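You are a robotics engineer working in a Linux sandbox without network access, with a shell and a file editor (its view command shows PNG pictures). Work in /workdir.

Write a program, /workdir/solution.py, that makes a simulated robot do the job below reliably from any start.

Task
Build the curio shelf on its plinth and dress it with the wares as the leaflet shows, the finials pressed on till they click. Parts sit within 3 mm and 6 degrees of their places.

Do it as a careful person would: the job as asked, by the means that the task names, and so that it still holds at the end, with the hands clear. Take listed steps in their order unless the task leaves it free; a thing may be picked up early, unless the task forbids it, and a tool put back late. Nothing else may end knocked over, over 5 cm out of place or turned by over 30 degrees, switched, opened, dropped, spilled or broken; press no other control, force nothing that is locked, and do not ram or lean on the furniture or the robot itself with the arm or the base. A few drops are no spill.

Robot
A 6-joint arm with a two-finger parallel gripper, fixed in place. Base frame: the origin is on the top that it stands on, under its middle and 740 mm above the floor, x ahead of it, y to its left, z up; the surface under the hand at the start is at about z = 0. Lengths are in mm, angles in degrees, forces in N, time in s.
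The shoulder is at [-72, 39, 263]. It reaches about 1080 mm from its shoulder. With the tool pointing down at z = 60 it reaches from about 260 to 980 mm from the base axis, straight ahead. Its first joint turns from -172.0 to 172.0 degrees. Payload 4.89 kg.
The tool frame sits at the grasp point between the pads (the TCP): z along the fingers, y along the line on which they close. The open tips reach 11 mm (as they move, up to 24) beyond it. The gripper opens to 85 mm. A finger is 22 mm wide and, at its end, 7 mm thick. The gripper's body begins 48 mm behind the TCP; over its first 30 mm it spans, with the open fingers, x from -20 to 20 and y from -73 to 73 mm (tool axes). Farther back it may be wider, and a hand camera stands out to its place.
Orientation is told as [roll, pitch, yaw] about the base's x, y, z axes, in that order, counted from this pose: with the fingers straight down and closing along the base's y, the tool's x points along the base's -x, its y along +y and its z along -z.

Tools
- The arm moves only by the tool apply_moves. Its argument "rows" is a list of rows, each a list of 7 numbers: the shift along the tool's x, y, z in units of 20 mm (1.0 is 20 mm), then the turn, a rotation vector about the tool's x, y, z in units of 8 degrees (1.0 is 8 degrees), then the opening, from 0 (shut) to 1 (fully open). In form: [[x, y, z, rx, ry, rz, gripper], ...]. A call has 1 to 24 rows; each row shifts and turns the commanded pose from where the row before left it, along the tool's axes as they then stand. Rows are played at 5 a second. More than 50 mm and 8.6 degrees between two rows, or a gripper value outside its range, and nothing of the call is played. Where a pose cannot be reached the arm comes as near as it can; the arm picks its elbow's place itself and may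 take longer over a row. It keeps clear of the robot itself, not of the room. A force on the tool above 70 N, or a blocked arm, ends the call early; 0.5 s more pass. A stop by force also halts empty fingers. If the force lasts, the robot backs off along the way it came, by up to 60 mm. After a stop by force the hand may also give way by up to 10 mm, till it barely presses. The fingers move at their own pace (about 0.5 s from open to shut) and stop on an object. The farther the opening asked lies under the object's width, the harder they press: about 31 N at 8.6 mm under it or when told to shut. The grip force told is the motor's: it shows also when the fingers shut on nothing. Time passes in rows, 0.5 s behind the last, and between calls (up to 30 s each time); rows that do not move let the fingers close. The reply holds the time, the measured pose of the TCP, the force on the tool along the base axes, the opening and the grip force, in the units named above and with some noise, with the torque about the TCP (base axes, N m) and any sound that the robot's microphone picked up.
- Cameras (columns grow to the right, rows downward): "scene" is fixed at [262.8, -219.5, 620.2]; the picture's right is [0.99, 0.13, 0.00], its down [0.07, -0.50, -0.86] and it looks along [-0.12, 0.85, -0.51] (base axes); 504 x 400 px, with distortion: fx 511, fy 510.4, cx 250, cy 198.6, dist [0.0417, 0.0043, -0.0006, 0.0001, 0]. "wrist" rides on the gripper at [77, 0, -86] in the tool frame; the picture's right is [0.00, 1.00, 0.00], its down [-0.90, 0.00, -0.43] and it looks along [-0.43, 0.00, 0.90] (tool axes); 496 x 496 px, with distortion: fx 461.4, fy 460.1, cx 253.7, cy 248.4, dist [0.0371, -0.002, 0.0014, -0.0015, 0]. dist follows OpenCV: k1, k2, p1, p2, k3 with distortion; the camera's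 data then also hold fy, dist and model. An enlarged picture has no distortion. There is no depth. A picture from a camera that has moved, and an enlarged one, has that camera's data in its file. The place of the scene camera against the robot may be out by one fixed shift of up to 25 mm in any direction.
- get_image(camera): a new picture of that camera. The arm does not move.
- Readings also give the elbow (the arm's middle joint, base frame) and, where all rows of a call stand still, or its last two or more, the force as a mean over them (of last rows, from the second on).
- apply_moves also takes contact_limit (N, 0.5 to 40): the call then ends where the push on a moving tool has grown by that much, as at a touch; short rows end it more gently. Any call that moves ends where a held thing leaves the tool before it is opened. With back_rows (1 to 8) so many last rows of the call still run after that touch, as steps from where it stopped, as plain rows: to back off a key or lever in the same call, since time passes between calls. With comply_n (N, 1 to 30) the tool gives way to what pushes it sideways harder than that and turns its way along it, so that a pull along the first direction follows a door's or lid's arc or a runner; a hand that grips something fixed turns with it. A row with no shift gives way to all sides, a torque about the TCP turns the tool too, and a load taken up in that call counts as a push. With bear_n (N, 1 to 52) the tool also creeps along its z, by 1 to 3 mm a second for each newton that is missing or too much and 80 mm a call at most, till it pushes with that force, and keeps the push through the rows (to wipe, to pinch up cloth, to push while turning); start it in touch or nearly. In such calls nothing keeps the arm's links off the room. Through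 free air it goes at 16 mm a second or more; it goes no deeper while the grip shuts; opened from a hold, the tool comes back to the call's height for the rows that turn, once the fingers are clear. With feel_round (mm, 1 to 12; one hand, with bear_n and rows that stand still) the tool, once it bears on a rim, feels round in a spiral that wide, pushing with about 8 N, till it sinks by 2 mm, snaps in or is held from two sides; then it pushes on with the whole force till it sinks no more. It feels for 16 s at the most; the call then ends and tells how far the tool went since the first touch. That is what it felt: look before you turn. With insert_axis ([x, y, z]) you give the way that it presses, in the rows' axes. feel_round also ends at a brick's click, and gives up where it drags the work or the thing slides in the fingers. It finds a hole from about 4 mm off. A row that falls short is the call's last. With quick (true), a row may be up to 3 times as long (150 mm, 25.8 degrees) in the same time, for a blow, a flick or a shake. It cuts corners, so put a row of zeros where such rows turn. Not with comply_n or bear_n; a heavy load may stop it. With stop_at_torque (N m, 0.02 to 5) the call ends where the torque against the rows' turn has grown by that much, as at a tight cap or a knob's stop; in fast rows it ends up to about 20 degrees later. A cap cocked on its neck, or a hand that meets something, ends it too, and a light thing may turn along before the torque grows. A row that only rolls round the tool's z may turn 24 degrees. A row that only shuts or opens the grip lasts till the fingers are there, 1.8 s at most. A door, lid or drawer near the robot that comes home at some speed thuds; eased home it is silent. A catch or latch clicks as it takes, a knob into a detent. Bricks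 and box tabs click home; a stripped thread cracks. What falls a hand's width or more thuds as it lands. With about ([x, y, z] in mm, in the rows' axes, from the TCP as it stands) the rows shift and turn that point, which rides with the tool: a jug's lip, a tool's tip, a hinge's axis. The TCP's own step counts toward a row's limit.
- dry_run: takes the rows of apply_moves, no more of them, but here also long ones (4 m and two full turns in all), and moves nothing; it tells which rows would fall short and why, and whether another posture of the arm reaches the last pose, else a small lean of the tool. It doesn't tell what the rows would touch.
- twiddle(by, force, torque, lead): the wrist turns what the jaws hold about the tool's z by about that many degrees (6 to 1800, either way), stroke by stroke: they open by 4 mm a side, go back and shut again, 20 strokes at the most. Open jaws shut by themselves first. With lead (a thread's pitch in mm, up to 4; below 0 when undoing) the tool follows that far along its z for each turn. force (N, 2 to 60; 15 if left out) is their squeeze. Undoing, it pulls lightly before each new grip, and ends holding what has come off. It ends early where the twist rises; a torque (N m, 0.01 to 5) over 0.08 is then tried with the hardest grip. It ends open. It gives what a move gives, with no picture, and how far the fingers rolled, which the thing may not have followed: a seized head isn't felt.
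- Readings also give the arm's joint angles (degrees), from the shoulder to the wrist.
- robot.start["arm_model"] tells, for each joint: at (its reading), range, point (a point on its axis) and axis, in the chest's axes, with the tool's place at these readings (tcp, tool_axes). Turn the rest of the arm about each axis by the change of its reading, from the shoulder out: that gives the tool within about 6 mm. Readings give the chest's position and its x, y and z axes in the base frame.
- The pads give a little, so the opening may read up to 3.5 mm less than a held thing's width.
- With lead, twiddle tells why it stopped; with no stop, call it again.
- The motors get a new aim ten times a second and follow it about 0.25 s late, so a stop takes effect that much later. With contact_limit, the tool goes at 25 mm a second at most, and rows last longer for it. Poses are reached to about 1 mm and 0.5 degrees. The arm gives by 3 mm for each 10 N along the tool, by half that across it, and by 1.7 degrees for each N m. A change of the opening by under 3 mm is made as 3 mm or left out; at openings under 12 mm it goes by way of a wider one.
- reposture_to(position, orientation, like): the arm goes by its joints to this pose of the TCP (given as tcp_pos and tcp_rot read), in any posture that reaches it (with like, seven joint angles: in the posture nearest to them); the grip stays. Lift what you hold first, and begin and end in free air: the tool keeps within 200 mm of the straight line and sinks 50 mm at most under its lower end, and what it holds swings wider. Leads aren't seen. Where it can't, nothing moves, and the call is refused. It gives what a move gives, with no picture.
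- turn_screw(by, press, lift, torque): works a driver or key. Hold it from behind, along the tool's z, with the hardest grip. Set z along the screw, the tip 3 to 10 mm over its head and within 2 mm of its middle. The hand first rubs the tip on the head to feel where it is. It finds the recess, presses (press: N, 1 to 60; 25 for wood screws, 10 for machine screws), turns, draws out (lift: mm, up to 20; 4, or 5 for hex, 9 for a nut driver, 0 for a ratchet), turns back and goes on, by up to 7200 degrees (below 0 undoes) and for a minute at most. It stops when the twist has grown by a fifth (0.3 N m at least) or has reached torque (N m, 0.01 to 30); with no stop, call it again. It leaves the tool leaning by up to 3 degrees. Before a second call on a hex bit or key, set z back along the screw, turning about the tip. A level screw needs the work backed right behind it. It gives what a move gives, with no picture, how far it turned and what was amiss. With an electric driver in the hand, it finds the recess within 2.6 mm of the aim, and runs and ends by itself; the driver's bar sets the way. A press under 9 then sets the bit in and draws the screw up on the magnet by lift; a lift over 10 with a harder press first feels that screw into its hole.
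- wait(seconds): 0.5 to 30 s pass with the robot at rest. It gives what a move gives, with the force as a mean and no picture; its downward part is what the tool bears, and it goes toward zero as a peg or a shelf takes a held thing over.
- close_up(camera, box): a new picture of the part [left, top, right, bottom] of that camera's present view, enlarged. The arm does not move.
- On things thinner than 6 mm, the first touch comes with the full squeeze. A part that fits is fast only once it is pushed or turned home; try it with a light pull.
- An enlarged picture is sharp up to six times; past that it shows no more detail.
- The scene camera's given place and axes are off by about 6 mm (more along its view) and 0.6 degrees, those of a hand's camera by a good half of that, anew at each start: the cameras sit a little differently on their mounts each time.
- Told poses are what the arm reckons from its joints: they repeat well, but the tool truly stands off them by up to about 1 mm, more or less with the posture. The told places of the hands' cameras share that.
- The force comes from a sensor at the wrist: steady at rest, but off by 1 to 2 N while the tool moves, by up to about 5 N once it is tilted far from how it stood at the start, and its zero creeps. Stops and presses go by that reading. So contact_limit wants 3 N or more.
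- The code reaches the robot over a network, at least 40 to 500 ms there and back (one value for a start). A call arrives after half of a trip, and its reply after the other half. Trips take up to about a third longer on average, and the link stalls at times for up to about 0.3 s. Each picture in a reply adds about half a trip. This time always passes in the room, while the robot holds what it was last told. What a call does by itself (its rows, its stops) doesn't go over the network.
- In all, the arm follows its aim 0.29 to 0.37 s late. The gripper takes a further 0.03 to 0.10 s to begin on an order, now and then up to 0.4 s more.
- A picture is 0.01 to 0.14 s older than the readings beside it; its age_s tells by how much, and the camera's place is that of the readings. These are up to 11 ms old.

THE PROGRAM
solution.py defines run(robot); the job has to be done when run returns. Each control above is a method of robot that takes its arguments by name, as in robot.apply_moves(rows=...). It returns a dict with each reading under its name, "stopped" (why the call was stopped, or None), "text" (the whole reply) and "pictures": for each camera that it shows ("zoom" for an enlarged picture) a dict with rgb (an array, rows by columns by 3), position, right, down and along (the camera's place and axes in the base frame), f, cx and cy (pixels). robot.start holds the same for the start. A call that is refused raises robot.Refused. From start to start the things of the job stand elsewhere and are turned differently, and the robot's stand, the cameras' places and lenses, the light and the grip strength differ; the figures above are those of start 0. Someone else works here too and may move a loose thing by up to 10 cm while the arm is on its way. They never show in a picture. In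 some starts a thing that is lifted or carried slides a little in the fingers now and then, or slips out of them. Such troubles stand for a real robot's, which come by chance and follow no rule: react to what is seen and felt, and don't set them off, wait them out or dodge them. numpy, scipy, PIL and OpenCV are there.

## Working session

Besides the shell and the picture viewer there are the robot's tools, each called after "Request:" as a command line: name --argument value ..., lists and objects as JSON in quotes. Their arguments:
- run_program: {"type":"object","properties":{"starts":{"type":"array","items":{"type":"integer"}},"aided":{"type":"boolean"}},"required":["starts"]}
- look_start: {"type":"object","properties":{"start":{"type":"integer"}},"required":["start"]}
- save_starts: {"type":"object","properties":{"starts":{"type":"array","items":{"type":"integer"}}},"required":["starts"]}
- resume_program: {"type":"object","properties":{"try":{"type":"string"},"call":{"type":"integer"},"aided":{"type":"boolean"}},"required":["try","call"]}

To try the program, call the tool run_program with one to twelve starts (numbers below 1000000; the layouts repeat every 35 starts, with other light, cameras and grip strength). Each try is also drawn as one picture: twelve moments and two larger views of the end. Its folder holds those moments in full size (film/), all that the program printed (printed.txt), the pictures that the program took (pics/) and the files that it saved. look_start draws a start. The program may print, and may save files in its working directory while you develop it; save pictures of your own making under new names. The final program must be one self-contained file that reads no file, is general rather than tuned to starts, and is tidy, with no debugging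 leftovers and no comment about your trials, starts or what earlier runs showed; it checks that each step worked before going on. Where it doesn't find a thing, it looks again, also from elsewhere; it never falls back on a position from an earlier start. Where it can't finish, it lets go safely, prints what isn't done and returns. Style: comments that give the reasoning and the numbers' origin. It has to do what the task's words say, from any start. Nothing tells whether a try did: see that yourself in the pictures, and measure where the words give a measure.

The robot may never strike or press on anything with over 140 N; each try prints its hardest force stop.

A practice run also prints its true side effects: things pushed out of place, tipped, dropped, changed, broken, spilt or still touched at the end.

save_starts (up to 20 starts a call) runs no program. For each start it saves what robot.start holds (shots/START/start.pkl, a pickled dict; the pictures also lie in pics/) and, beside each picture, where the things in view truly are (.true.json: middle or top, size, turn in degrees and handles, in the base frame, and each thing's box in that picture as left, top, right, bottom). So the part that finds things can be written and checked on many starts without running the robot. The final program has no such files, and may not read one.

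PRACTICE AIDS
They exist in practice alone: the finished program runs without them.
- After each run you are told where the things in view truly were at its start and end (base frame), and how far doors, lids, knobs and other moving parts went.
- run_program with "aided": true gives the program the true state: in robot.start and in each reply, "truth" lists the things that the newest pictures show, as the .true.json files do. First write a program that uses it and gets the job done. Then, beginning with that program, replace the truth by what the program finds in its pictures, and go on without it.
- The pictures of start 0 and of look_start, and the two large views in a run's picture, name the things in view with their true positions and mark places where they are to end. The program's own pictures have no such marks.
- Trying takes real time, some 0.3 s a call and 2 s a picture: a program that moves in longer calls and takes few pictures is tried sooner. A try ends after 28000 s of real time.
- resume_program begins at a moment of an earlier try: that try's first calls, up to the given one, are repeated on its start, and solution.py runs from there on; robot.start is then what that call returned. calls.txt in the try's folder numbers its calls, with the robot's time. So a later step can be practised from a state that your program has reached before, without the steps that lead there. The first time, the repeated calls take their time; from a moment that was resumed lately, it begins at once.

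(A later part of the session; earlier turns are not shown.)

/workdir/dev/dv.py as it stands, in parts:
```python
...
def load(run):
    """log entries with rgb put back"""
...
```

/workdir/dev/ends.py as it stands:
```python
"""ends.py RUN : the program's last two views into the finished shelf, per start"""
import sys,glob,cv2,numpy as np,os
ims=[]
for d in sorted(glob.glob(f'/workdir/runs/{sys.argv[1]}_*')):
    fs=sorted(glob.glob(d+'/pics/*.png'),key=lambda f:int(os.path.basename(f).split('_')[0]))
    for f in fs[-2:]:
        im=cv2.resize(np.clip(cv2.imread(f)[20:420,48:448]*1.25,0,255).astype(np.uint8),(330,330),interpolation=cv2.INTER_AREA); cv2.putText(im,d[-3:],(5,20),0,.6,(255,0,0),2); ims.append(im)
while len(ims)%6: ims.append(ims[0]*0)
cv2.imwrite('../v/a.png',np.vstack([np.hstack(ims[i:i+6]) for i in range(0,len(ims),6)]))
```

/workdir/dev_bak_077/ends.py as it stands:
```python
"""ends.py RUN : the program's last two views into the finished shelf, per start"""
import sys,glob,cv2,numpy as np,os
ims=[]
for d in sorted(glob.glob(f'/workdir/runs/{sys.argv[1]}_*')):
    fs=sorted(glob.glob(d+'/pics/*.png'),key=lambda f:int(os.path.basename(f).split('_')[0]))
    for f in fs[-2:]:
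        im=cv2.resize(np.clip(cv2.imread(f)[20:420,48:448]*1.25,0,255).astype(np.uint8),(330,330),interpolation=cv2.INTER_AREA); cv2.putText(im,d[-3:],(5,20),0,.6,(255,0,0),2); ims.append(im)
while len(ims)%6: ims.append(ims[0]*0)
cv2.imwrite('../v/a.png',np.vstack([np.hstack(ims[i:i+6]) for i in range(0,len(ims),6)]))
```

Request:
run_program --starts '[321,322,323,324,325,326,327,328,329,330,331,332]' --aided false

```text
start 321: the program ran to its end; ended at 1219 s after 734 calls; force stops 0; side effects: none; picture: runs/077_start321/film.png
truly, at the start (base frame, mm): shelf plinth middle [143.0, -651.0, 11.0], turned 159.0 degrees; medium upright middle [375.0, -301.0, 48.0], turned -102.0 degrees; medium upright middle [361.0, -364.0, 48.0], turned -102.0 degrees; tallest upright middle [388.0, -239.0, 73.0], turned -102.0 degrees; short upright middle [355.0, -395.0, 38.0], turned -102.0 degrees; tall upright middle [381.0, -270.0, 63.0], turned -102.0 degrees; short upright middle [368.0, -332.0, 38.0], turned -102.0 degrees; long shelf board middle [347.0, -853.0, 5.0], turned -85.0 degrees; short shelf board middle [556.0, -830.0, 5.0], turned -16.0 degrees; top shelf board middle [385.0, -562.0, 9.0], turned -92.0 degrees; show cup middle [97.0, -456.0, 14.0], turned -33.0 degrees; show cup middle [263.0, -403.0, 14.0], turned 15.0 degrees; show cup middle [265.0, -499.0, 14.0], turned 31.0 degrees; bud vase middle [206.0, -292.0, 40.0], turned 122.0 degrees; show teapot middle [232.0, -812.0, 25.0], turned -168.0 degrees; show teapot lid middle [177.0, -523.0, 14.0], turned 99.0 degrees
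truly, at the end (base frame, mm): shelf plinth middle [143.0, -651.0, 11.0], turned 159.0 degrees; medium upright middle [255.0, -694.0, 52.0], turned 159.0 degrees; medium upright middle [143.0, -651.0, 52.0], turned -21.0 degrees; tallest upright middle [31.0, -609.0, 77.0], turned -21.0 degrees; short upright middle [95.0, -633.0, 162.0], turned -21.0 degrees; tall upright middle [229.0, -684.0, 137.0], turned -21.0 degrees; short upright middle [121.0, -643.0, 112.0], turned -21.0 degrees; long shelf board middle [188.0, -668.0, 87.0], turned 159.0 degrees; short shelf board middle [75.0, -625.0, 137.0], turned 159.0 degrees; top shelf board middle [162.0, -659.0, 191.0], turned -21.0 degrees; show cup middle [199.0, -672.0, 33.0], turned 25.0 degrees; show cup middle [184.0, -667.0, 103.0], turned 113.0 degrees; show cup middle [62.0, -620.0, 153.0], turned 92.0 degrees; bud vase middle [85.0, -630.0, 59.0], turned 41.0 degrees; show teapot middle [168.0, -661.0, 214.0], turned 159.0 degrees; show teapot lid middle [162.0, -659.0, 243.0], turned 103.0 degrees
The shelf is built and dressed.

start 322: the program ran to its end; ended at 1829 s after 878 calls; force stops 0; side effects: none; picture: runs/077_start322/film.png
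truly, at the start (base frame, mm): shelf plinth middle [260.0, -580.0, 11.0], turned -90.0 degrees; medium upright middle [386.0, -337.0, 48.0], turned -76.0 degrees; medium upright middle [401.0, -399.0, 48.0], turned -76.0 degrees; tallest upright middle [370.0, -275.0, 73.0], turned -76.0 degrees; short upright middle [409.0, -430.0, 38.0], turned -76.0 degrees; tall upright middle [378.0, -306.0, 63.0], turned -76.0 degrees; short upright middle [393.0, -368.0, 38.0], turned -76.0 degrees; long shelf board middle [384.0, -822.0, 5.0], turned -91.0 degrees; short shelf board middle [538.0, -884.0, 5.0], turned 166.0 degrees; top shelf board middle [412.0, -597.0, 9.0], turned -80.0 degrees; show cup middle [131.0, -556.0, 14.0], turned -169.0 degrees; show cup middle [216.0, -355.0, 14.0], turned -145.0 degrees; show cup middle [225.0, -255.0, 14.0], turned -165.0 degrees; bud vase middle [64.0, -421.0, 40.0], turned -166.0 degrees; show teapot middle [51.0, -669.0, 25.0], turned -122.0 degrees; show teapot lid middle [303.0, -797.0, 14.0], turned -148.0 degrees
truly, at the end (base frame, mm): shelf plinth middle [260.0, -580.0, 11.0], turned -90.0 degrees; medium upright middle [260.0, -460.0, 52.0], turned -90.0 degrees; medium upright middle [260.0, -580.0, 52.0], turned -90.0 degrees; tallest upright middle [261.0, -700.0, 77.0], turned -90.0 degrees; short upright middle [260.0, -631.0, 162.0], turned -90.0 degrees; tall upright middle [260.0, -488.0, 137.0], turned -90.0 degrees; short upright middle [260.0, -604.0, 112.0], turned -91.0 degrees; long shelf board middle [260.0, -532.0, 87.0], turned -90.0 degrees; short shelf board middle [260.0, -653.0, 137.0], turned -90.0 degrees; top shelf board middle [260.0, -559.0, 191.0], turned -90.0 degrees; show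 cup middle [261.0, -521.0, 33.0], turned -155.0 degrees; show cup middle [262.0, -537.0, 103.0], turned 53.0 degrees; show cup middle [261.0, -668.0, 153.0], turned -155.0 degrees; bud vase middle [261.0, -642.0, 59.0], turned -99.0 degrees; show teapot middle [260.0, -553.0, 214.0], turned -91.0 degrees; show teapot lid middle [261.0, -560.0, 243.0], turned -111.0 degrees
Trying again: the short board slipped out of the fingers.
The shelf is built and dressed.

start 323: the program ran to its end; ended at 1225 s after 746 calls; force stops 0; side effects: none; picture: runs/077_start323/film.png
truly, at the start (base frame, mm): shelf plinth middle [248.0, 598.0, 11.0], turned 46.0 degrees; medium upright middle [-41.0, 529.0, 48.0], turned 26.0 degrees; medium upright middle [16.0, 556.0, 48.0], turned 26.0 degrees; tallest upright middle [-99.0, 501.0, 73.0], turned 26.0 degrees; short upright middle [45.0, 570.0, 38.0], turned 26.0 degrees; tall upright middle [-70.0, 515.0, 63.0], turned 26.0 degrees; short upright middle [-12.0, 543.0, 38.0], turned 26.0 degrees; long shelf board middle [357.0, 866.0, 5.0], turned 46.0 degrees; short shelf board middle [247.0, 884.0, 5.0], turned 45.0 degrees; top shelf board middle [136.0, 710.0, 9.0], turned 45.0 degrees; show cup middle [292.0, 417.0, 14.0], turned -34.0 degrees; show cup middle [136.0, 285.0, 14.0], turned -140.0 degrees; show cup middle [62.0, 431.0, 14.0], turned -140.0 degrees; bud vase middle [199.0, 398.0, 40.0], turned 114.0 degrees; show teapot middle [433.0, 778.0, 25.0], turned -104.0 degrees; show teapot lid middle [405.0, 627.0, 14.0], turned 59.0 degrees
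truly, at the end (base frame, mm): shelf plinth middle [248.0, 598.0, 11.0], turned 46.0 degrees; medium upright middle [164.0, 512.0, 52.0], turned -134.0 degrees; medium upright middle [248.0, 598.0, 52.0], turned 46.0 degrees; tallest upright middle [332.0, 683.0, 77.0], turned 46.0 degrees; short upright middle [284.0, 635.0, 162.0], turned 46.0 degrees; tall upright middle [184.0, 532.0, 137.0], turned 46.0 degrees; short upright middle [264.0, 615.0, 112.0], turned 46.0 degrees; long shelf board middle [214.0, 564.0, 87.0], turned 46.0 degrees; short shelf board middle [298.0, 650.0, 137.0], turned 46.0 degrees; top shelf board middle [234.0, 583.0, 191.0], turned 46.0 degrees; show cup middle [206.0, 555.0, 33.0], turned -28.0 degrees; show cup middle [217.0, 568.0, 103.0], turned -97.0 degrees; show cup middle [308.0, 661.0, 153.0], turned -144.0 degrees; bud vase middle [292.0, 643.0, 59.0], turned 122.0 degrees; show teapot middle [229.0, 578.0, 214.0], turned 45.0 degrees; show teapot lid middle [234.0, 583.0, 243.0], turned -58.0 degrees
Trying again: the right finial slipped out of the fingers.
The shelf is built and dressed.

start 324: the program ran to its end; ended at 1451 s after 782 calls; force stops 0; side effects: none; picture: runs/077_start324/film.png
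truly, at the start (base frame, mm): shelf plinth middle [270.0, -604.0, 11.0], turned -100.0 degrees; medium upright middle [393.0, -309.0, 48.0], turned -95.0 degrees; medium upright middle [388.0, -373.0, 48.0], turned -95.0 degrees; tallest upright middle [399.0, -245.0, 73.0], turned -95.0 degrees; short upright middle [385.0, -405.0, 38.0], turned -95.0 degrees; tall upright middle [396.0, -277.0, 63.0], turned -95.0 degrees; short upright middle [391.0, -341.0, 38.0], turned -95.0 degrees; long shelf board middle [498.0, -898.0, 5.0], turned -8.0 degrees; short shelf board middle [316.0, -951.0, 5.0], turned -166.0 degrees; top shelf board middle [407.0, -682.0, 9.0], turned -89.0 degrees; show cup middle [70.0, -482.0, 14.0], turned -6.0 degrees; show cup middle [142.0, -278.0, 14.0], turned 19.0 degrees; show cup middle [223.0, -372.0, 14.0], turned -118.0 degrees; bud vase middle [243.0, -227.0, 40.0], turned 28.0 degrees; show teapot middle [126.0, -714.0, 25.0], turned -15.0 degrees; show teapot lid middle [207.0, -823.0, 14.0], turned -118.0 degrees
truly, at the end (base frame, mm): shelf plinth middle [270.0, -604.0, 11.0], turned -100.0 degrees; medium upright middle [291.0, -486.0, 52.0], turned 80.0 degrees; medium upright middle [270.0, -604.0, 52.0], turned -100.0 degrees; tallest upright middle [249.0, -723.0, 77.0], turned -100.0 degrees; short upright middle [262.0, -656.0, 162.0], turned -100.0 degrees; tall upright middle [286.0, -514.0, 137.0], turned -100.0 degrees; short upright middle [267.0, -628.0, 112.0], turned -100.0 degrees; long shelf board middle [279.0, -557.0, 87.0], turned -100.0 degrees; short shelf board middle [258.0, -676.0, 137.0], turned -100.0 degrees; top shelf board middle [274.0, -585.0, 191.0], turned -100.0 degrees; show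 cup middle [255.0, -691.0, 153.0], turned 41.0 degrees; show teapot middle [275.0, -578.0, 214.0], turned -101.0 degrees; show teapot lid middle [273.0, -585.0, 243.0], turned -141.0 degrees; brass finial middle [259.0, -674.0, 204.0], turned 9.0 degrees; brass finial middle [290.0, -496.0, 204.0], turned -46.0 degrees; upright holder middle [392.0, -325.0, 9.0], turned -95.0 degrees
The shelf is built and dressed.

start 325: the program ran to its end; ended at 1319 s after 791 calls; force stops 0; side effects: none; picture: runs/077_start325/film.png
truly, at the start (base frame, mm): shelf plinth middle [322.0, 490.0, 11.0], turned 101.0 degrees; medium upright middle [-66.0, 476.0, 48.0], turned 27.0 degrees; medium upright middle [-10.0, 505.0, 48.0], turned 27.0 degrees; tallest upright middle [-123.0, 446.0, 73.0], turned 27.0 degrees; short upright middle [19.0, 520.0, 38.0], turned 27.0 degrees; tall upright middle [-95.0, 461.0, 63.0], turned 27.0 degrees; short upright middle [-38.0, 490.0, 38.0], turned 27.0 degrees; long shelf board middle [355.0, 851.0, 5.0], turned 40.0 degrees; short shelf board middle [238.0, 872.0, 5.0], turned 43.0 degrees; top shelf board middle [97.0, 678.0, 9.0], turned 40.0 degrees; show cup middle [148.0, 582.0, 14.0], turned -131.0 degrees; show cup middle [107.0, 432.0, 14.0], turned -51.0 degrees; show cup middle [51.0, 378.0, 14.0], turned -97.0 degrees; bud vase middle [120.0, 319.0, 40.0], turned -169.0 degrees; show teapot middle [553.0, 707.0, 25.0], turned -149.0 degrees; show teapot lid middle [459.0, 664.0, 14.0], turned 40.0 degrees
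truly, at the end (base frame, mm): shelf plinth middle [322.0, 490.0, 11.0], turned 101.0 degrees; medium upright middle [346.0, 373.0, 52.0], turned -79.0 degrees; medium upright middle [322.0, 491.0, 52.0], turned 101.0 degrees; tallest upright middle [299.0, 608.0, 77.0], turned 102.0 degrees; short upright middle [313.0, 541.0, 162.0], turned 101.0 degrees; tall upright middle [341.0, 400.0, 137.0], turned 101.0 degrees; short upright middle [318.0, 514.0, 112.0], turned 101.0 degrees; long shelf board middle [332.0, 443.0, 87.0], turned 101.0 degrees; short shelf board middle [309.0, 562.0, 137.0], turned 102.0 degrees; top shelf board middle [327.0, 471.0, 191.0], turned 101.0 degrees; show cup middle [335.0, 431.0, 33.0], turned -134.0 degrees; show cup middle [331.0, 448.0, 103.0], turned 170.0 degrees; show cup middle [305.0, 577.0, 153.0], turned 127.0 degrees; bud vase middle [310.0, 551.0, 59.0], turned -144.0 degrees; show teapot middle [328.0, 464.0, 214.0], turned 101.0 degrees; show teapot lid middle [327.0, 471.0, 243.0], turned 44.0 degrees
The shelf is built and dressed.

start 326: the program ran to its end; ended at 1691 s after 818 calls; force stops 0; side effects: none; picture: runs/077_start326/film.png
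truly, at the start (base frame, mm): shelf plinth middle [260.0, -580.0, 11.0], turned -90.0 degrees; medium upright middle [384.0, -337.0, 48.0], turned -82.0 degrees; medium upright middle [394.0, -400.0, 48.0], turned -82.0 degrees; tallest upright middle [375.0, -274.0, 73.0], turned -82.0 degrees; short upright middle [398.0, -432.0, 38.0], turned -82.0 degrees; tall upright middle [380.0, -305.0, 63.0], turned -82.0 degrees; short upright middle [389.0, -369.0, 38.0], turned -82.0 degrees; long shelf board middle [389.0, -835.0, 5.0], turned -87.0 degrees; short shelf board middle [521.0, -873.0, 5.0], turned 66.0 degrees; top shelf board middle [389.0, -603.0, 9.0], turned -91.0 degrees; show cup middle [72.0, -599.0, 14.0], turned 141.0 degrees; show cup middle [495.0, -275.0, 14.0], turned 103.0 degrees; show cup middle [140.0, -516.0, 14.0], turned -121.0 degrees; bud vase middle [276.0, -344.0, 40.0], turned -14.0 degrees; show teapot middle [64.0, -811.0, 25.0], turned 10.0 degrees; show teapot lid middle [201.0, -901.0, 14.0], turned -65.0 degrees
truly, at the end (base frame, mm): shelf plinth middle [260.0, -580.0, 11.0], turned -90.0 degrees; medium upright middle [261.0, -460.0, 52.0], turned 90.0 degrees; medium upright middle [260.0, -580.0, 52.0], turned -90.0 degrees; tallest upright middle [261.0, -700.0, 77.0], turned -90.0 degrees; short upright middle [260.0, -632.0, 162.0], turned -90.0 degrees; tall upright middle [260.0, -488.0, 137.0], turned -90.0 degrees; short upright middle [261.0, -604.0, 112.0], turned -90.0 degrees; long shelf board middle [260.0, -532.0, 87.0], turned -90.0 degrees; short shelf board middle [261.0, -653.0, 137.0], turned -90.0 degrees; top shelf board middle [260.0, -560.0, 191.0], turned -90.0 degrees; show cup middle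 [260.0, -520.0, 33.0], turned 170.0 degrees; show cup middle [261.0, -536.0, 103.0], turned -124.0 degrees; show cup middle [261.0, -668.0, 153.0], turned -176.0 degrees; bud vase middle [261.0, -642.0, 59.0], turned -21.0 degrees; show teapot middle [261.0, -553.0, 214.0], turned -91.0 degrees; show teapot lid middle [261.0, -559.0, 243.0], turned -47.0 degrees
Trying again: the blue cup isn't where it was.
The shelf is built and dressed.

start 327: the program ran to its end; ended at 1593 s after 883 calls; force stops 0; side effects: none; picture: runs/077_start327/film.png
truly, at the start (base frame, mm): shelf plinth middle [255.0, -613.0, 11.0], turned -96.0 degrees; medium upright middle [404.0, -309.0, 48.0], turned -78.0 degrees; medium upright middle [418.0, -371.0, 48.0], turned -78.0 degrees; tallest upright middle [391.0, -246.0, 73.0], turned -78.0 degrees; short upright middle [424.0, -403.0, 38.0], turned -78.0 degrees; tall upright middle [398.0, -277.0, 63.0], turned -78.0 degrees; short upright middle [411.0, -340.0, 38.0], turned -78.0 degrees; long shelf board middle [270.0, -823.0, 5.0], turned -172.0 degrees; short shelf board middle [511.0, -862.0, 5.0], turned 7.0 degrees; top shelf board middle [379.0, -593.0, 9.0], turned -102.0 degrees; show cup middle [125.0, -490.0, 14.0], turned -29.0 degrees; show cup middle [119.0, -577.0, 14.0], turned -109.0 degrees; show cup middle [191.0, -411.0, 14.0], turned -99.0 degrees; bud vase middle [239.0, -330.0, 40.0], turned 2.0 degrees; show teapot middle [100.0, -679.0, 25.0], turned -32.0 degrees; show teapot lid middle [69.0, -774.0, 14.0], turned -27.0 degrees
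truly, at the end (base frame, mm): shelf plinth middle [255.0, -613.0, 11.0], turned -96.0 degrees; medium upright middle [267.0, -494.0, 52.0], turned 84.0 degrees; medium upright middle [255.0, -613.0, 52.0], turned -96.0 degrees; tallest upright middle [243.0, -732.0, 77.0], turned -96.0 degrees; short upright middle [250.0, -665.0, 162.0], turned -96.0 degrees; tall upright middle [265.0, -522.0, 137.0], turned -96.0 degrees; short upright middle [253.0, -637.0, 112.0], turned -96.0 degrees; long shelf board middle [260.0, -566.0, 87.0], turned -96.0 degrees; short shelf board middle [248.0, -686.0, 137.0], turned -96.0 degrees; top shelf board middle [257.0, -593.0, 191.0], turned -96.0 degrees; show cup middle [260.0, -570.0, 103.0], turned 56.0 degrees; show cup middle [247.0, -700.0, 153.0], turned 62.0 degrees; bud vase middle [249.0, -675.0, 59.0], turned 6.0 degrees; show teapot middle [258.0, -586.0, 214.0], turned -97.0 degrees; show teapot lid middle [257.0, -593.0, 243.0], turned -8.0 degrees; brass finial middle [248.0, -682.0, 204.0], turned 28.0 degrees
Trying again: the short board isn't where it was.
Trying again: the left finial slipped out of the fingers.
The shelf is built and dressed.

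start 328: the program ran to its end; ended at 1518 s after 753 calls; force stops 0; side effects: none; picture: runs/077_start328/film.png
truly, at the start (base frame, mm): shelf plinth middle [110.0, -572.0, 11.0], turned -88.0 degrees; medium upright middle [389.0, -359.0, 48.0], turned -117.0 degrees; medium upright middle [360.0, -416.0, 48.0], turned -117.0 degrees; tallest upright middle [418.0, -301.0, 73.0], turned -117.0 degrees; short upright middle [346.0, -444.0, 38.0], turned -117.0 degrees; tall upright middle [404.0, -330.0, 63.0], turned -117.0 degrees; short upright middle [375.0, -387.0, 38.0], turned -117.0 degrees; long shelf board middle [370.0, -875.0, 5.0], turned -90.0 degrees; short shelf board middle [450.0, -850.0, 5.0], turned -90.0 degrees; top shelf board middle [358.0, -681.0, 9.0], turned 148.0 degrees; show cup middle [234.0, -424.0, 14.0], turned -136.0 degrees; show cup middle [153.0, -338.0, 14.0], turned 117.0 degrees; show cup middle [252.0, -325.0, 14.0], turned -128.0 degrees; bud vase middle [223.0, -542.0, 40.0], turned -64.0 degrees; show teapot middle [138.0, -823.0, 25.0], turned 49.0 degrees; show teapot lid middle [291.0, -824.0, 14.0], turned 112.0 degrees
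truly, at the end (base frame, mm): shelf plinth middle [110.0, -572.0, 11.0], turned -88.0 degrees; medium upright middle [104.0, -453.0, 52.0], turned 92.0 degrees; medium upright middle [110.0, -573.0, 52.0], turned -88.0 degrees; tallest upright middle [115.0, -692.0, 77.0], turned -87.0 degrees; short upright middle [112.0, -624.0, 162.0], turned -87.0 degrees; tall upright middle [105.0, -480.0, 137.0], turned -87.0 degrees; short upright middle [111.0, -597.0, 112.0], turned -87.0 degrees; long shelf board middle [107.0, -525.0, 87.0], turned -88.0 degrees; short shelf board middle [113.0, -645.0, 137.0], turned -87.0 degrees; top shelf board middle [109.0, -552.0, 191.0], turned 92.0 degrees; show cup middle [108.0, -513.0, 33.0], turned -144.0 degrees; show cup middle [108.0, -529.0, 103.0], turned -48.0 degrees; show cup middle [114.0, -660.0, 153.0], turned 45.0 degrees; bud vase middle [112.0, -635.0, 59.0], turned -70.0 degrees; show teapot middle [108.0, -546.0, 214.0], turned -89.0 degrees; show teapot lid middle [108.0, -553.0, 243.0], turned 97.0 degrees
Trying again: the left finial isn't where it was.
The shelf is built and dressed.

start 329: the program ran to its end; ended at 1412 s after 782 calls; force stops 0; side effects: none; picture: runs/077_start329/film.png
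truly, at the start (base frame, mm): shelf plinth middle [140.0, -652.0, 11.0], turned 8.0 degrees; medium upright middle [325.0, -280.0, 48.0], turned -86.0 degrees; medium upright middle [330.0, -344.0, 48.0], turned -86.0 degrees; tallest upright middle [321.0, -216.0, 73.0], turned -86.0 degrees; short upright middle [332.0, -376.0, 38.0], turned -86.0 degrees; tall upright middle [323.0, -248.0, 63.0], turned -86.0 degrees; short upright middle [328.0, -312.0, 38.0], turned -86.0 degrees; long shelf board middle [354.0, -765.0, 5.0], turned -87.0 degrees; top shelf board middle [405.0, -542.0, 9.0], turned -90.0 degrees; show cup middle [146.0, -534.0, 14.0], turned -90.0 degrees; show cup middle [21.0, -409.0, 14.0], turned 66.0 degrees; show cup middle [266.0, -505.0, 14.0], turned 171.0 degrees; bud vase middle [196.0, -307.0, 40.0], turned -118.0 degrees; show teapot middle [251.0, -761.0, 25.0], turned 179.0 degrees; show teapot lid middle [99.0, -830.0, 14.0], turned -146.0 degrees; brass finial middle [323.0, -515.0, 8.0], turned 3.0 degrees
truly, at the end (base frame, mm): shelf plinth middle [140.0, -652.0, 11.0], turned 8.0 degrees; medium upright middle [20.0, -669.0, 52.0], turned 8.0 degrees; medium upright middle [139.0, -652.0, 52.0], turned -172.0 degrees; tallest upright middle [258.0, -635.0, 77.0], turned -172.0 degrees; short upright middle [190.0, -645.0, 162.0], turned -172.0 degrees; tall upright middle [48.0, -665.0, 137.0], turned -172.0 degrees; short upright middle [163.0, -649.0, 112.0], turned -172.0 degrees; long shelf board middle [91.0, -659.0, 87.0], turned 8.0 degrees; short shelf board middle [211.0, -642.0, 137.0], turned 8.0 degrees; top shelf board middle [119.0, -655.0, 191.0], turned -172.0 degrees; show cup middle [80.0,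 -661.0, 33.0], turned -143.0 degrees; show cup middle [95.0, -658.0, 103.0], turned 78.0 degrees; show cup middle [226.0, -640.0, 153.0], turned 62.0 degrees; bud vase middle [201.0, -643.0, 59.0], turned -7.0 degrees; show teapot middle [112.0, -656.0, 214.0], turned 8.0 degrees; show teapot lid middle [119.0, -655.0, 243.0], turned -159.0 degrees
Trying again: the short board isn't where it was.
Trying again: there is no clear way for the arm.
Trying again: there is no clear way for the arm.
Trying again: the teapot slipped out of the fingers.
The shelf is built and dressed.

start 330: the program ran to its end; ended at 1368 s after 728 calls; force stops 0; side effects: none; picture: runs/077_start330/film.png
truly, at the start (base frame, mm): shelf plinth middle [528.0, -139.0, 11.0], turned -50.0 degrees; medium upright middle [368.0, 99.0, 48.0], turned -27.0 degrees; medium upright middle [425.0, 70.0, 48.0], turned -27.0 degrees; tallest upright middle [311.0, 129.0, 73.0], turned -27.0 degrees; short upright middle [453.0, 55.0, 38.0], turned -27.0 degrees; tall upright middle [339.0, 114.0, 63.0], turned -27.0 degrees; short upright middle [396.0, 85.0, 38.0], turned -27.0 degrees; long shelf board middle [770.0, -304.0, 5.0], turned -61.0 degrees; short shelf board middle [850.0, -169.0, 5.0], turned 30.0 degrees; top shelf board middle [620.0, -76.0, 9.0], turned -40.0 degrees; show cup middle [330.0, -158.0, 14.0], turned 15.0 degrees; show cup middle [342.0, -11.0, 14.0], turned 132.0 degrees; show cup middle [492.0, -240.0, 14.0], turned -45.0 degrees; bud vase middle [404.0, -237.0, 40.0], turned -141.0 degrees; show teapot middle [582.0, -375.0, 25.0], turned -120.0 degrees; show teapot lid middle [727.0, -473.0, 14.0], turned -111.0 degrees
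truly, at the end (base frame, mm): shelf plinth middle [528.0, -139.0, 11.0], turned -50.0 degrees; medium upright middle [451.0, -46.0, 52.0], turned 130.0 degrees; medium upright middle [527.0, -139.0, 52.0], turned -50.0 degrees; tallest upright middle [604.0, -231.0, 77.0], turned -51.0 degrees; short upright middle [560.0, -178.0, 162.0], turned -50.0 degrees; tall upright middle [468.0, -68.0, 137.0], turned -50.0 degrees; short upright middle [542.0, -157.0, 112.0], turned -50.0 degrees; long shelf board middle [496.0, -102.0, 87.0], turned -50.0 degrees; short shelf board middle [573.0, -195.0, 137.0], turned -50.0 degrees; top shelf board middle [513.0, -123.0, 191.0], turned -50.0 degrees; show cup middle [489.0, -92.0, 33.0], turned 45.0 degrees; show cup middle [500.0, -106.0, 103.0], turned 144.0 degrees; show cup middle [583.0, -206.0, 153.0], turned -95.0 degrees; bud vase middle [567.0, -187.0, 59.0], turned -130.0 degrees; show teapot middle [510.0, -119.0, 214.0], turned -51.0 degrees; show teapot lid middle [513.0, -124.0, 243.0], turned -111.0 degrees
The shelf is built and dressed.

start 331: the program ran to its end; ended at 1379 s after 794 calls; force stops 0; side effects: none; picture: runs/077_start331/film.png
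truly, at the start (base frame, mm): shelf plinth middle [260.0, -530.0, 11.0], turned -90.0 degrees; medium upright middle [389.0, -238.0, 48.0], turned -98.0 degrees; medium upright middle [379.0, -301.0, 48.0], turned -98.0 degrees; tallest upright middle [398.0, -174.0, 73.0], turned -98.0 degrees; short upright middle [375.0, -332.0, 38.0], turned -98.0 degrees; tall upright middle [393.0, -206.0, 63.0], turned -98.0 degrees; short upright middle [384.0, -269.0, 38.0], turned -98.0 degrees; long shelf board middle [370.0, -775.0, 5.0], turned -90.0 degrees; short shelf board middle [558.0, -777.0, 5.0], turned -171.0 degrees; top shelf board middle [387.0, -551.0, 9.0], turned -93.0 degrees; show cup middle [131.0, -324.0, 14.0], turned 14.0 degrees; show cup middle [278.0, -225.0, 14.0], turned 19.0 degrees; show cup middle [136.0, -465.0, 14.0], turned 78.0 degrees; bud vase middle [235.0, -297.0, 40.0], turned 94.0 degrees; show teapot middle [216.0, -909.0, 25.0], turned -167.0 degrees; show teapot lid middle [287.0, -820.0, 14.0], turned 177.0 degrees
truly, at the end (base frame, mm): shelf plinth middle [260.0, -530.0, 11.0], turned -90.0 degrees; medium upright middle [260.0, -410.0, 52.0], turned 90.0 degrees; medium upright middle [260.0, -530.0, 52.0], turned -90.0 degrees; tallest upright middle [260.0, -650.0, 77.0], turned -90.0 degrees; short upright middle [259.0, -582.0, 162.0], turned -90.0 degrees; tall upright middle [259.0, -439.0, 137.0], turned -90.0 degrees; short upright middle [260.0, -554.0, 112.0], turned -90.0 degrees; long shelf board middle [259.0, -482.0, 87.0], turned -90.0 degrees; short shelf board middle [259.0, -603.0, 137.0], turned -90.0 degrees; top shelf board middle [259.0, -510.0, 191.0], turned -90.0 degrees; show cup middle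 [260.0, -486.0, 103.0], turned 169.0 degrees; show cup middle [259.0, -619.0, 153.0], turned 10.0 degrees; bud vase middle [260.0, -592.0, 59.0], turned 103.0 degrees; show teapot middle [260.0, -504.0, 214.0], turned -90.0 degrees; show teapot lid middle [259.0, -510.0, 243.0], turned 173.0 degrees; brass finial middle [260.0, -600.0, 204.0], turned -55.0 degrees
Trying again: the fingers met something on their way to the short board.
The shelf is built and dressed.

start 332: the program ran to its end; ended at 1481 s after 718 calls; force stops 0; side effects: none; picture: runs/077_start332/film.png
truly, at the start (base frame, mm): shelf plinth middle [264.0, -589.0, 11.0], turned -92.0 degrees; medium upright middle [404.0, -343.0, 48.0], turned -80.0 degrees; medium upright middle [415.0, -406.0, 48.0], turned -80.0 degrees; tallest upright middle [393.0, -280.0, 73.0], turned -80.0 degrees; short upright middle [421.0, -438.0, 38.0], turned -80.0 degrees; tall upright middle [398.0, -312.0, 63.0], turned -80.0 degrees; short upright middle [410.0, -375.0, 38.0], turned -80.0 degrees; long shelf board middle [333.0, -882.0, 5.0], turned -92.0 degrees; short shelf board middle [438.0, -806.0, 5.0], turned -88.0 degrees; top shelf board middle [426.0, -600.0, 9.0], turned -84.0 degrees; show cup middle [136.0, -455.0, 14.0], turned 82.0 degrees; show cup middle [273.0, -308.0, 14.0], turned 53.0 degrees; show teapot lid middle [135.0, -808.0, 14.0], turned 128.0 degrees; brass finial middle [355.0, -610.0, 8.0], turned -127.0 degrees; upright holder middle [407.0, -359.0, 9.0], turned -80.0 degrees; curio shelf leaflet middle [584.0, -580.0, 135.0], turned -90.0 degrees
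truly, at the end (base frame, mm): shelf plinth middle [264.0, -589.0, 11.0], turned -92.0 degrees; medium upright middle [268.0, -470.0, 52.0], turned 88.0 degrees; medium upright middle [264.0, -590.0, 52.0], turned -91.0 degrees; tallest upright middle [261.0, -709.0, 77.0], turned -92.0 degrees; short upright middle [263.0, -641.0, 162.0], turned -92.0 degrees; tall upright middle [268.0, -498.0, 137.0], turned -92.0 degrees; short upright middle [264.0, -613.0, 112.0], turned -92.0 degrees; long shelf board middle [266.0, -542.0, 87.0], turned -92.0 degrees; short shelf board middle [263.0, -662.0, 137.0], turned -92.0 degrees; top shelf board middle [265.0, -569.0, 191.0], turned -92.0 degrees; show cup middle [266.0, -528.0, 33.0], turned -31.0 degrees; show cup middle [266.0, -546.0, 103.0], turned -108.0 degrees; show cup middle [262.0, -677.0, 153.0], turned -161.0 degrees; bud vase middle [262.0, -651.0, 59.0], turned -158.0 degrees; show teapot middle [266.0, -562.0, 214.0], turned -92.0 degrees; show teapot lid middle [265.0, -569.0, 243.0], turned 131.0 degrees
The shelf is built and dressed.
```

```bash
cd /workdir/dev; cat chk.py; head -3 e075.txt; cat > e077.txt <<'EOF'
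321:143,-651,159;255,-694,52;143,-651,52;31,-609,77;95,-633,162;229,-684,137;121,-643,112;188,-668,87;75,-625,137;162,-659,191;199,-672,33;184,-667,103;62,-620,153;85,-630,59;168,-661,214,159;162,-659,243
322:260,-580,-90;260,-460,52;260,-580,52;261,-700,77;260,-631,162;260,-488,137;260,-604,112;260,-532,87;260,-653,137;260,-559,191;261,-521,33;262,-537,103;261,-668,153;261,-642,59;260,-553,214,-91;261,-560,243
323:248,598,46;164,512,52;248,598,52;332,683,77;284,635,162;184,532,137;264,615,112;214,564,87;298,650,137;234,583,191;206,555,33;217,568,103;308,661,153;292,643,59;229,578,214,45;234,583,243
324:270,-604,-100;291,-486,52;270,-604,52;249,-723,77;262,-656,162;286,-514,137;267,-628,112;279,-557,87;258,-676,137;274,-585,191;255,-691,153;275,-578,214,-101;273,-585,243;259,-674,204;290,-496,204
325:322,490,101;346,373,52;322,491,52;299,608,77;313,541,162;341,400,137;318,514,112;332,443,87;309,562,137;327,471,191;335,431,33;331,448,103;305,577,153;310,551,59;328,464,214,101;327,471,243
326:260,-580,-90;261,-460,52;260,-580,52;261,-700,77;260,-632,162;260,-488,137;261,-604,112;260,-532,87;261,-653,137;260,-560,191;260,-520,33;261,-536,103;261,-668,153;261,-642,59;261,-553,214,-91;261,-559,243
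327:255,-613,-96;267,-494,52;255,-613,52;243,-732,77;250,-665,162;265,-522,137;253,-637,112;260,-566,87;248,-686,137;257,-593,191;260,-570,103;247,-700,153;249,-675,59;258,-586,214,-97;257,-593,243;248,-682,204
328:110,-572,-88;104,-453,52;110,-573,52;115,-692,77;112,-624,162;105,-480,137;111,-597,112;107,-525,87;113,-645,137;109,-552,191;108,-513,33;108,-529,103;114,-660,153;112,-635,59;108,-546,214,-89;108,-553,243
329:140,-652,8;20,-669,52;139,-652,52;258,-635,77;190,-645,162;48,-665,137;163,-649,112;91,-659,87;211,-642,137;119,-655,191;80,-661,33;95,-658,103;226,-640,153;201,-643,59;112,-656,214,8;119,-655,243
330:528,-139,-50;451,-46,52;527,-139,52;604,-231,77;560,-178,162;468,-68,137;542,-157,112;496,-102,87;573,-195,137;513,-123,191;489,-92,33;500,-106,103;583,-206,153;567,-187,59;510,-119,214,-51;513,-124,243
331:260,-530,-90;260,-410,52;260,-530,52;260,-650,77;259,-582,162;259,-439,137;260,-554,112;259,-482,87;259,-603,137;259,-510,191;260,-486,103;259,-619,153;260,-592,59;260,-504,214,-90;259,-510,243;260,-600,204
332:264,-589,-92;268,-470,52;264,-590,52;261,-709,77;263,-641,162;268,-498,137;264,-613,112;266,-542,87;263,-662,137;265,-569,191;266,-528,33;266,-546,103;262,-677,153;262,-651,59;266,-562,214,-92;265,-569,243
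EOF
python3 chk.py e077.txt; python3 ends.py 077
```

```text
"""chk.py FILE : lines 'start: plinth x,y,yaw; x,y,z; ...' (teapot with its yaw as a fourth number)"""
import sys,numpy as np
PL={52:[-120,0],77:[120],112:[24],162:[52],137:[-92,73],87:[-48],191:[-20],33:[-60],103:[-44],153:[88],59:[62],214:[-26.5],243:[-20],204:[-110,70]}
for l in open(sys.argv[1]):
    s,r=l.split(':'); R=[np.array(eval(x),float) for x in r.split(';')]; P=R[0]
    low=[p for p in R[1:] if p[2] in(52,77)]
    def loc(p,a): e=np.array([np.cos(a),np.sin(a)]); return np.array([(p[:2]-P[:2])@e,(p[:2]-P[:2])@(-e[1],e[0])])
    a=min(np.radians(P[2]+np.linspace(-.5,.5,21)),key=lambda a:sum(loc(p,a)[1]**2 for p in low))
    E=[(min(np.hypot(*(loc(p,a)-(x,0))) for x in PL[int(p[2])]),int(p[2])) for p in R[1:]]
    tp=[(p[3]-P[2]+180)%360-180 for p in R[1:] if p[2]==214]
    print(s,len(E),'listed; worst',['%.1f@z%d'%e for e in sorted(E)[::-1][:3]],'teapot turn',tp)
300:256,624,36;159,554,52;256,624,52;353,694,77;297,655,162;181,570,137;275,638,112;217,596,87;315,667,137;239,612,191;207,589,33;220,598,103;327,676,153;306,660,59;234,609,214,36;240,612,243
301:393,-250,-5;273,-239,52;393,-251,52;512,-262,77;444,-256,162;301,-242,137;416,-253,112;345,-246,87;465,-258,137;373,-250,191;333,-245,33;350,-247,103;479,-260,153;455,-257,59;366,-249,214,-6;372,-249,243
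302:249,-610,-92;253,-490,52;249,-610,52;246,-730,77;248,-661,162;252,-518,137;251,-562,87;248,-683,137;250,-589,191;251,-567,103;247,-698,153;247,-672,59;250,-583,214,-92;250,-590,243;252,-499,204;248,-679,204
321 15 listed; worst ['1.3@z153', '1.0@z59', '0.9@z243'] teapot turn [np.float64(0.0)]
322 15 listed; worst ['2.4@z103', '1.6@z33', '1.1@z243'] teapot turn [np.float64(-1.0)]
323 15 listed; worst ['1.7@z153', '1.4@z103', '1.2@z214'] teapot turn [np.float64(-1.0)]
324 14 listed; worst ['1.6@z204', '1.3@z162', '1.2@z112'] teapot turn [np.float64(-1.0)]
325 15 listed; worst ['1.4@z137', '1.3@z33', '1.2@z243'] teapot turn [np.float64(0.0)]
326 15 listed; worst ['1.4@z243', '1.1@z214', '1.0@z52'] teapot turn [np.float64(-1.0)]
327 15 listed; worst ['1.0@z153', '1.0@z103', '0.9@z137'] teapot turn [np.float64(-1.0)]
328 15 listed; worst ['1.5@z243', '1.3@z87', '1.3@z59'] teapot turn [np.float64(-1.0)]
329 15 listed; worst ['1.8@z214', '1.5@z162', '1.5@z87'] teapot turn [np.float64(0.0)]
330 15 listed; worst ['2.3@z191', '2.3@z243', '1.6@z162'] teapot turn [np.float64(-1.0)]
331 15 listed; worst ['1.4@z153', '1.4@z137', '1.0@z137'] teapot turn [np.float64(0.0)]
332 15 listed; worst ['1.6@z137', '1.3@z214', '1.2@z103'] teapot turn [np.float64(0.0)]
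```

View /workdir/v/a.png

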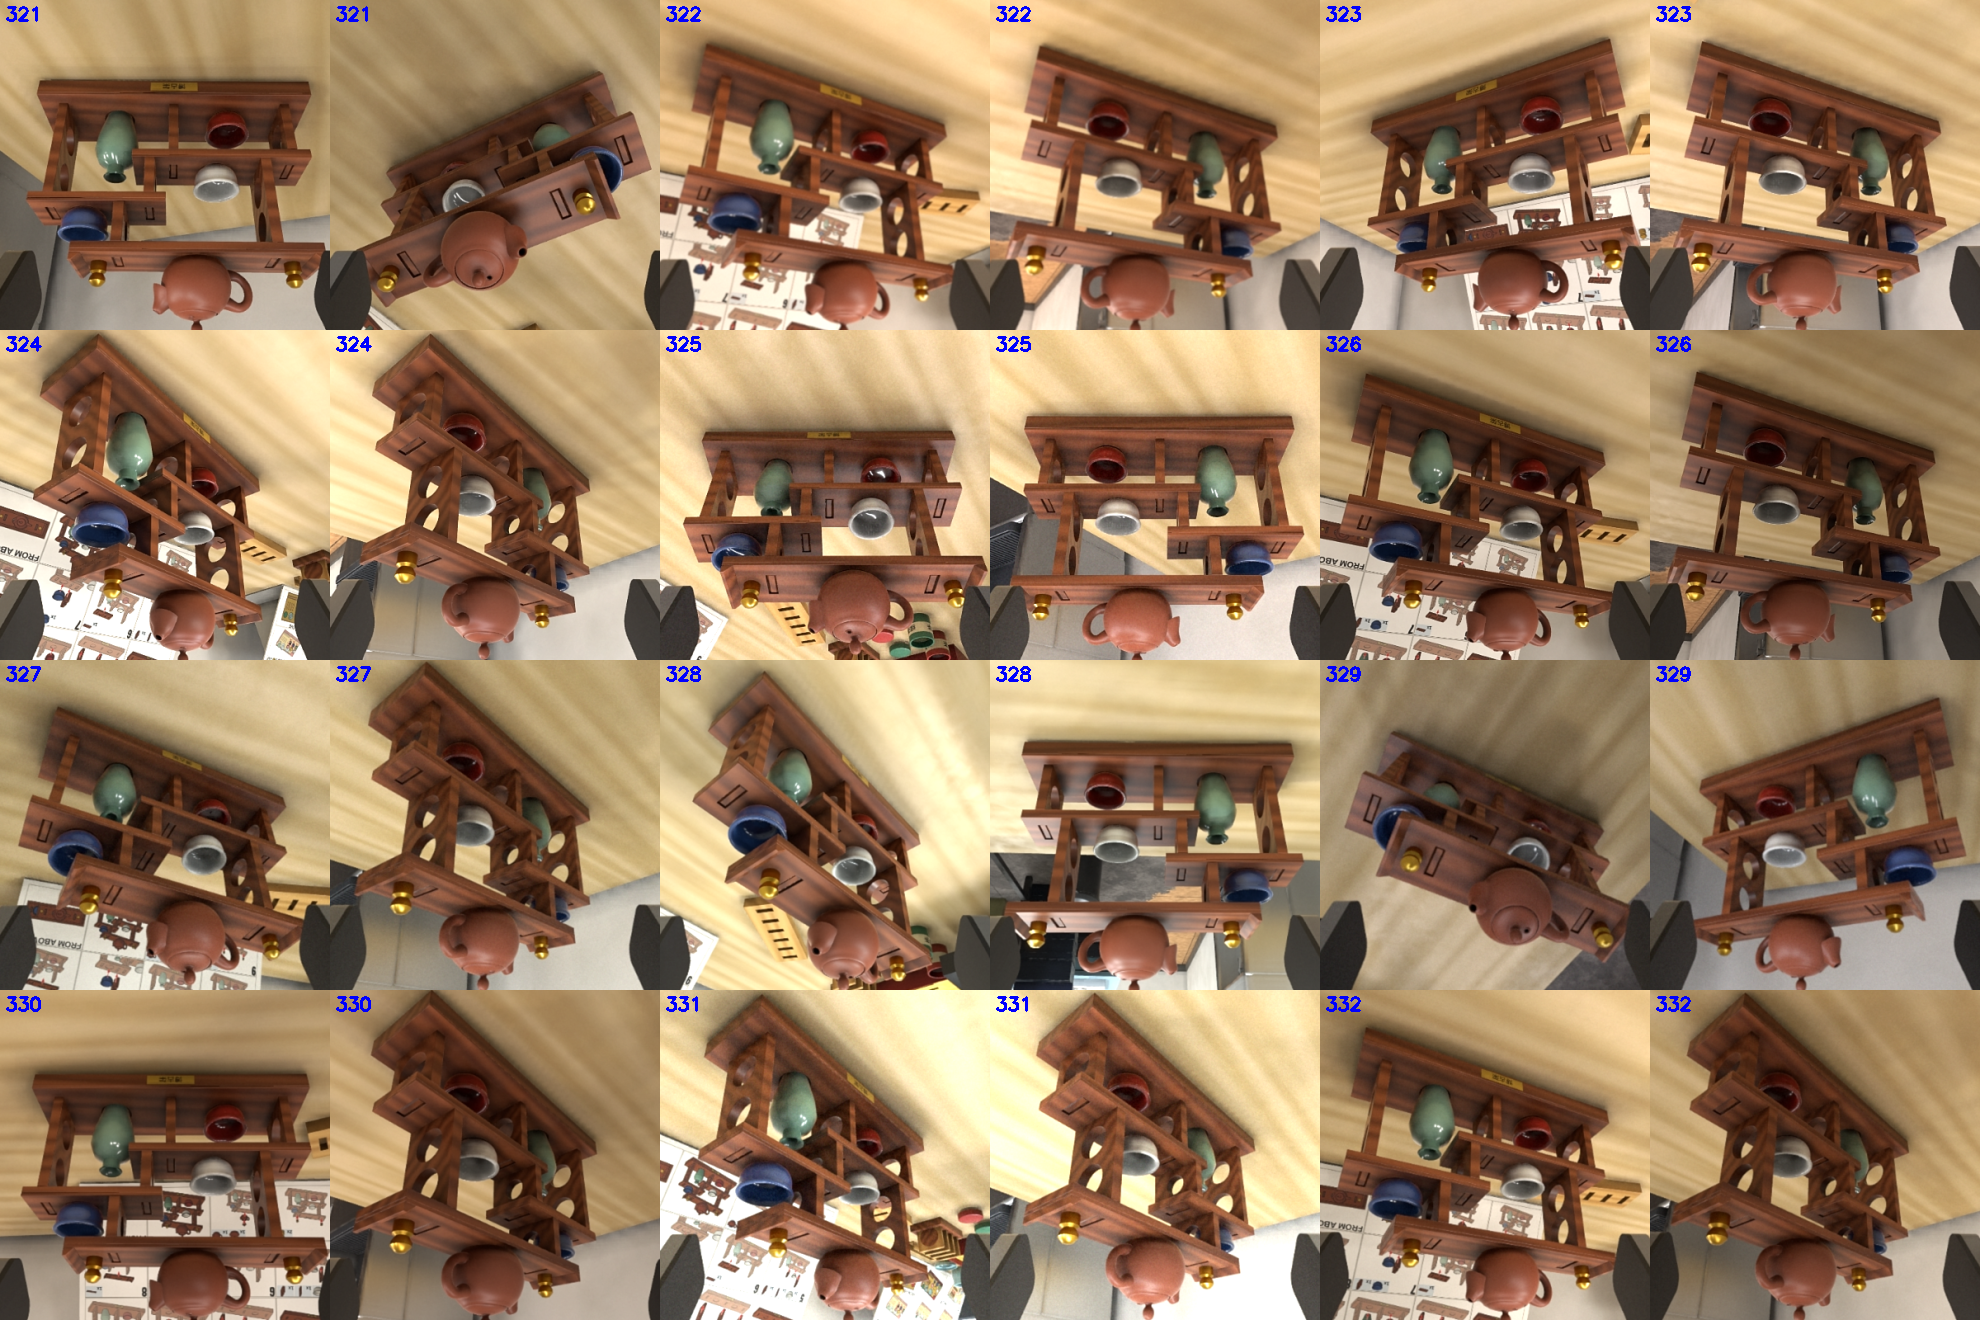

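```bash
cd /workdir/runs; ls 077_start331; head -3 077_start331/calls.txt | cut -c1-300; grep -n -i "stopp\|contact" 077_start331/calls.txt | cut -c1-260 | head -20; cat 077_start331/printed.txt
```

```text
calls.txt
film
film.png
pics
printed.txt
solution.py
1 0.1 s get_image
2 2.4 s apply_moves
3 2.6 s dry_run
Trying again: the fingers met something on their way to the short board.
The shelf is built and dressed.
```

View /workdir/runs/077_start331/film.png

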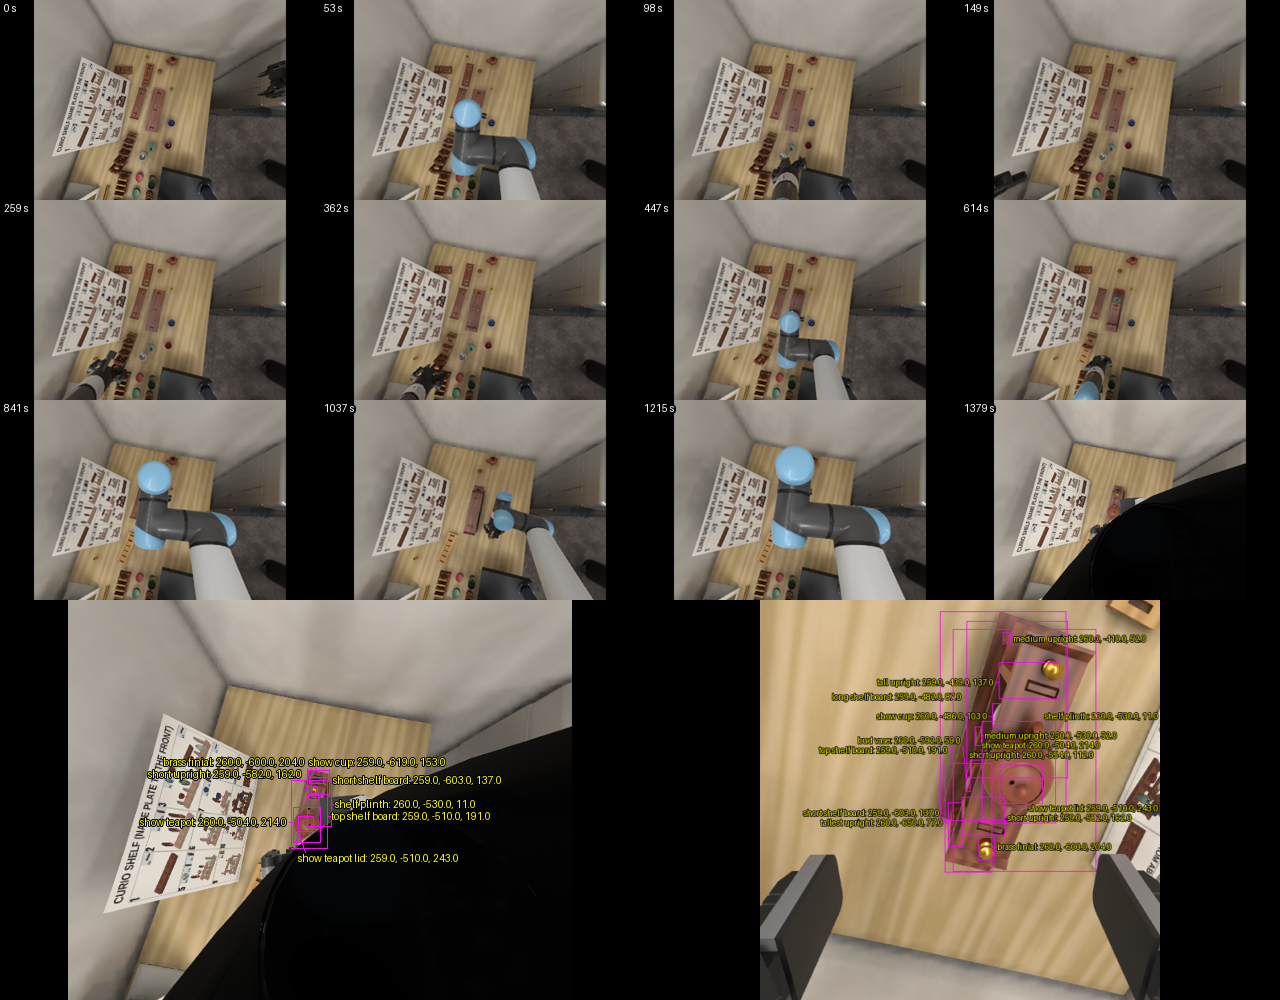

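```bash
cd /workdir/runs/077_start331; ls pics | wc -l; python3 - <<'EOF'
import json,glob
for f in sorted(glob.glob('pics/*.json')):
    d=json.load(open(f))
    p=d.get('position')
    if p and p[0]>400 and p[1]<-600 and p[2]<260: print(f,[round(x) for x in p],[round(x,2) for x in d['along']])
EOF
```

```text
382
pics/115_zoom.json [404, -714, 201] [0.6, -0.25, -0.76]
pics/123_zoom.json [423, -787, 125] [-0.11, -0.75, -0.65]
pics/126_zoom.json [418, -810, 75] [-0.1, -0.75, -0.65]
pics/130_zoom.json [418, -810, 105] [-0.1, -0.75, -0.65]
pics/446_zoom.json [607, -768, 177] [-0.23, -0.04, -0.97]
pics/456_zoom.json [404, -714, 199] [0.6, -0.25, -0.76]
pics/485_zoom.json [544, -744, 163] [-0.42, -0.04, -0.9]
pics/488_wrist.json [543, -744, 106] [-0.42, -0.04, -0.9]
pics/491_wrist.json [543, -744, 137] [-0.42, -0.05, -0.9]
```

```bash
cd /workdir/runs/077_start331; sed -n '440,492p' calls.txt | tr '\n' ';'; python3 - <<'EOF'
import cv2,numpy as np,glob
fs=[f for f in sorted(glob.glob('pics/*.png')) if 440<=int(f.split('/')[1].split('_')[0])<=492]
print(fs)
ims=[]
for f in fs:
    im=cv2.resize(cv2.imread(f),(400,400)); cv2.putText(im,f[5:],(5,20),0,.6,(255,0,0),2); ims.append(im)
while len(ims)%4: ims.append(ims[0]*0)
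cv2.imwrite('/workdir/v/a.png',np.vstack([np.hstack(ims[i:i+4]) for i in range(0,len(ims),4)]))
EOF
```

```text
440 776.7 s apply_moves;441 776.8 s close_up;442 778.2 s apply_moves;443 781.6 s apply_moves;444 781.7 s get_image;445 783.5 s apply_moves;446 785.7 s apply_moves;447 785.9 s get_image;448 786.2 s dry_run;449 791.8 s apply_moves;450 792.0 s get_image;451 794.0 s apply_moves;452 794.2 s get_image;453 796.0 s apply_moves;454 796.2 s get_image;455 797.6 s apply_moves;456 799.0 s apply_moves;457 800.4 s apply_moves;458 801.8 s apply_moves;459 803.2 s apply_moves;460 804.6 s apply_moves;461 806.0 s apply_moves;462 807.5 s apply_moves;463 808.9 s apply_moves;464 810.3 s apply_moves;465 811.7 s apply_moves;466 813.1 s apply_moves;467 814.5 s apply_moves;468 815.9 s apply_moves;469 817.5 s apply_moves;470 819.7 s apply_moves;471 819.9 s get_image;472 822.2 s dry_run;473 826.0 s apply_moves;474 826.2 s close_up;475 827.8 s apply_moves;476 831.1 s apply_moves;477 831.3 s close_up;478 833.1 s apply_moves;479 835.5 s apply_moves;480 835.6 s close_up;481 836.0 s dry_run;482 841.0 s apply_moves;483 841.2 s get_image;484 843.2 s apply_moves;485 843.3 s get_image;486 845.0 s apply_moves;487 846.4 s apply_moves;488 847.8 s apply_moves;489 849.2 s apply_moves;490 850.6 s apply_moves;491 852.0 s apply_moves;492 853.4 s apply_moves;['pics/440_wrist.png', 'pics/443_wrist.png', 'pics/446_zoom.png', 'pics/452_wrist.png', 'pics/456_zoom.png', 'pics/459_wrist.png', 'pics/462_wrist.png', 'pics/465_wrist.png', 'pics/468_wrist.png', 'pics/471_zoom.png', 'pics/474_zoom.png', 'pics/477_zoom.png', 'pics/481_zoom.png', 'pics/485_zoom.png', 'pics/488_wrist.png', 'pics/491_wrist.png']
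```

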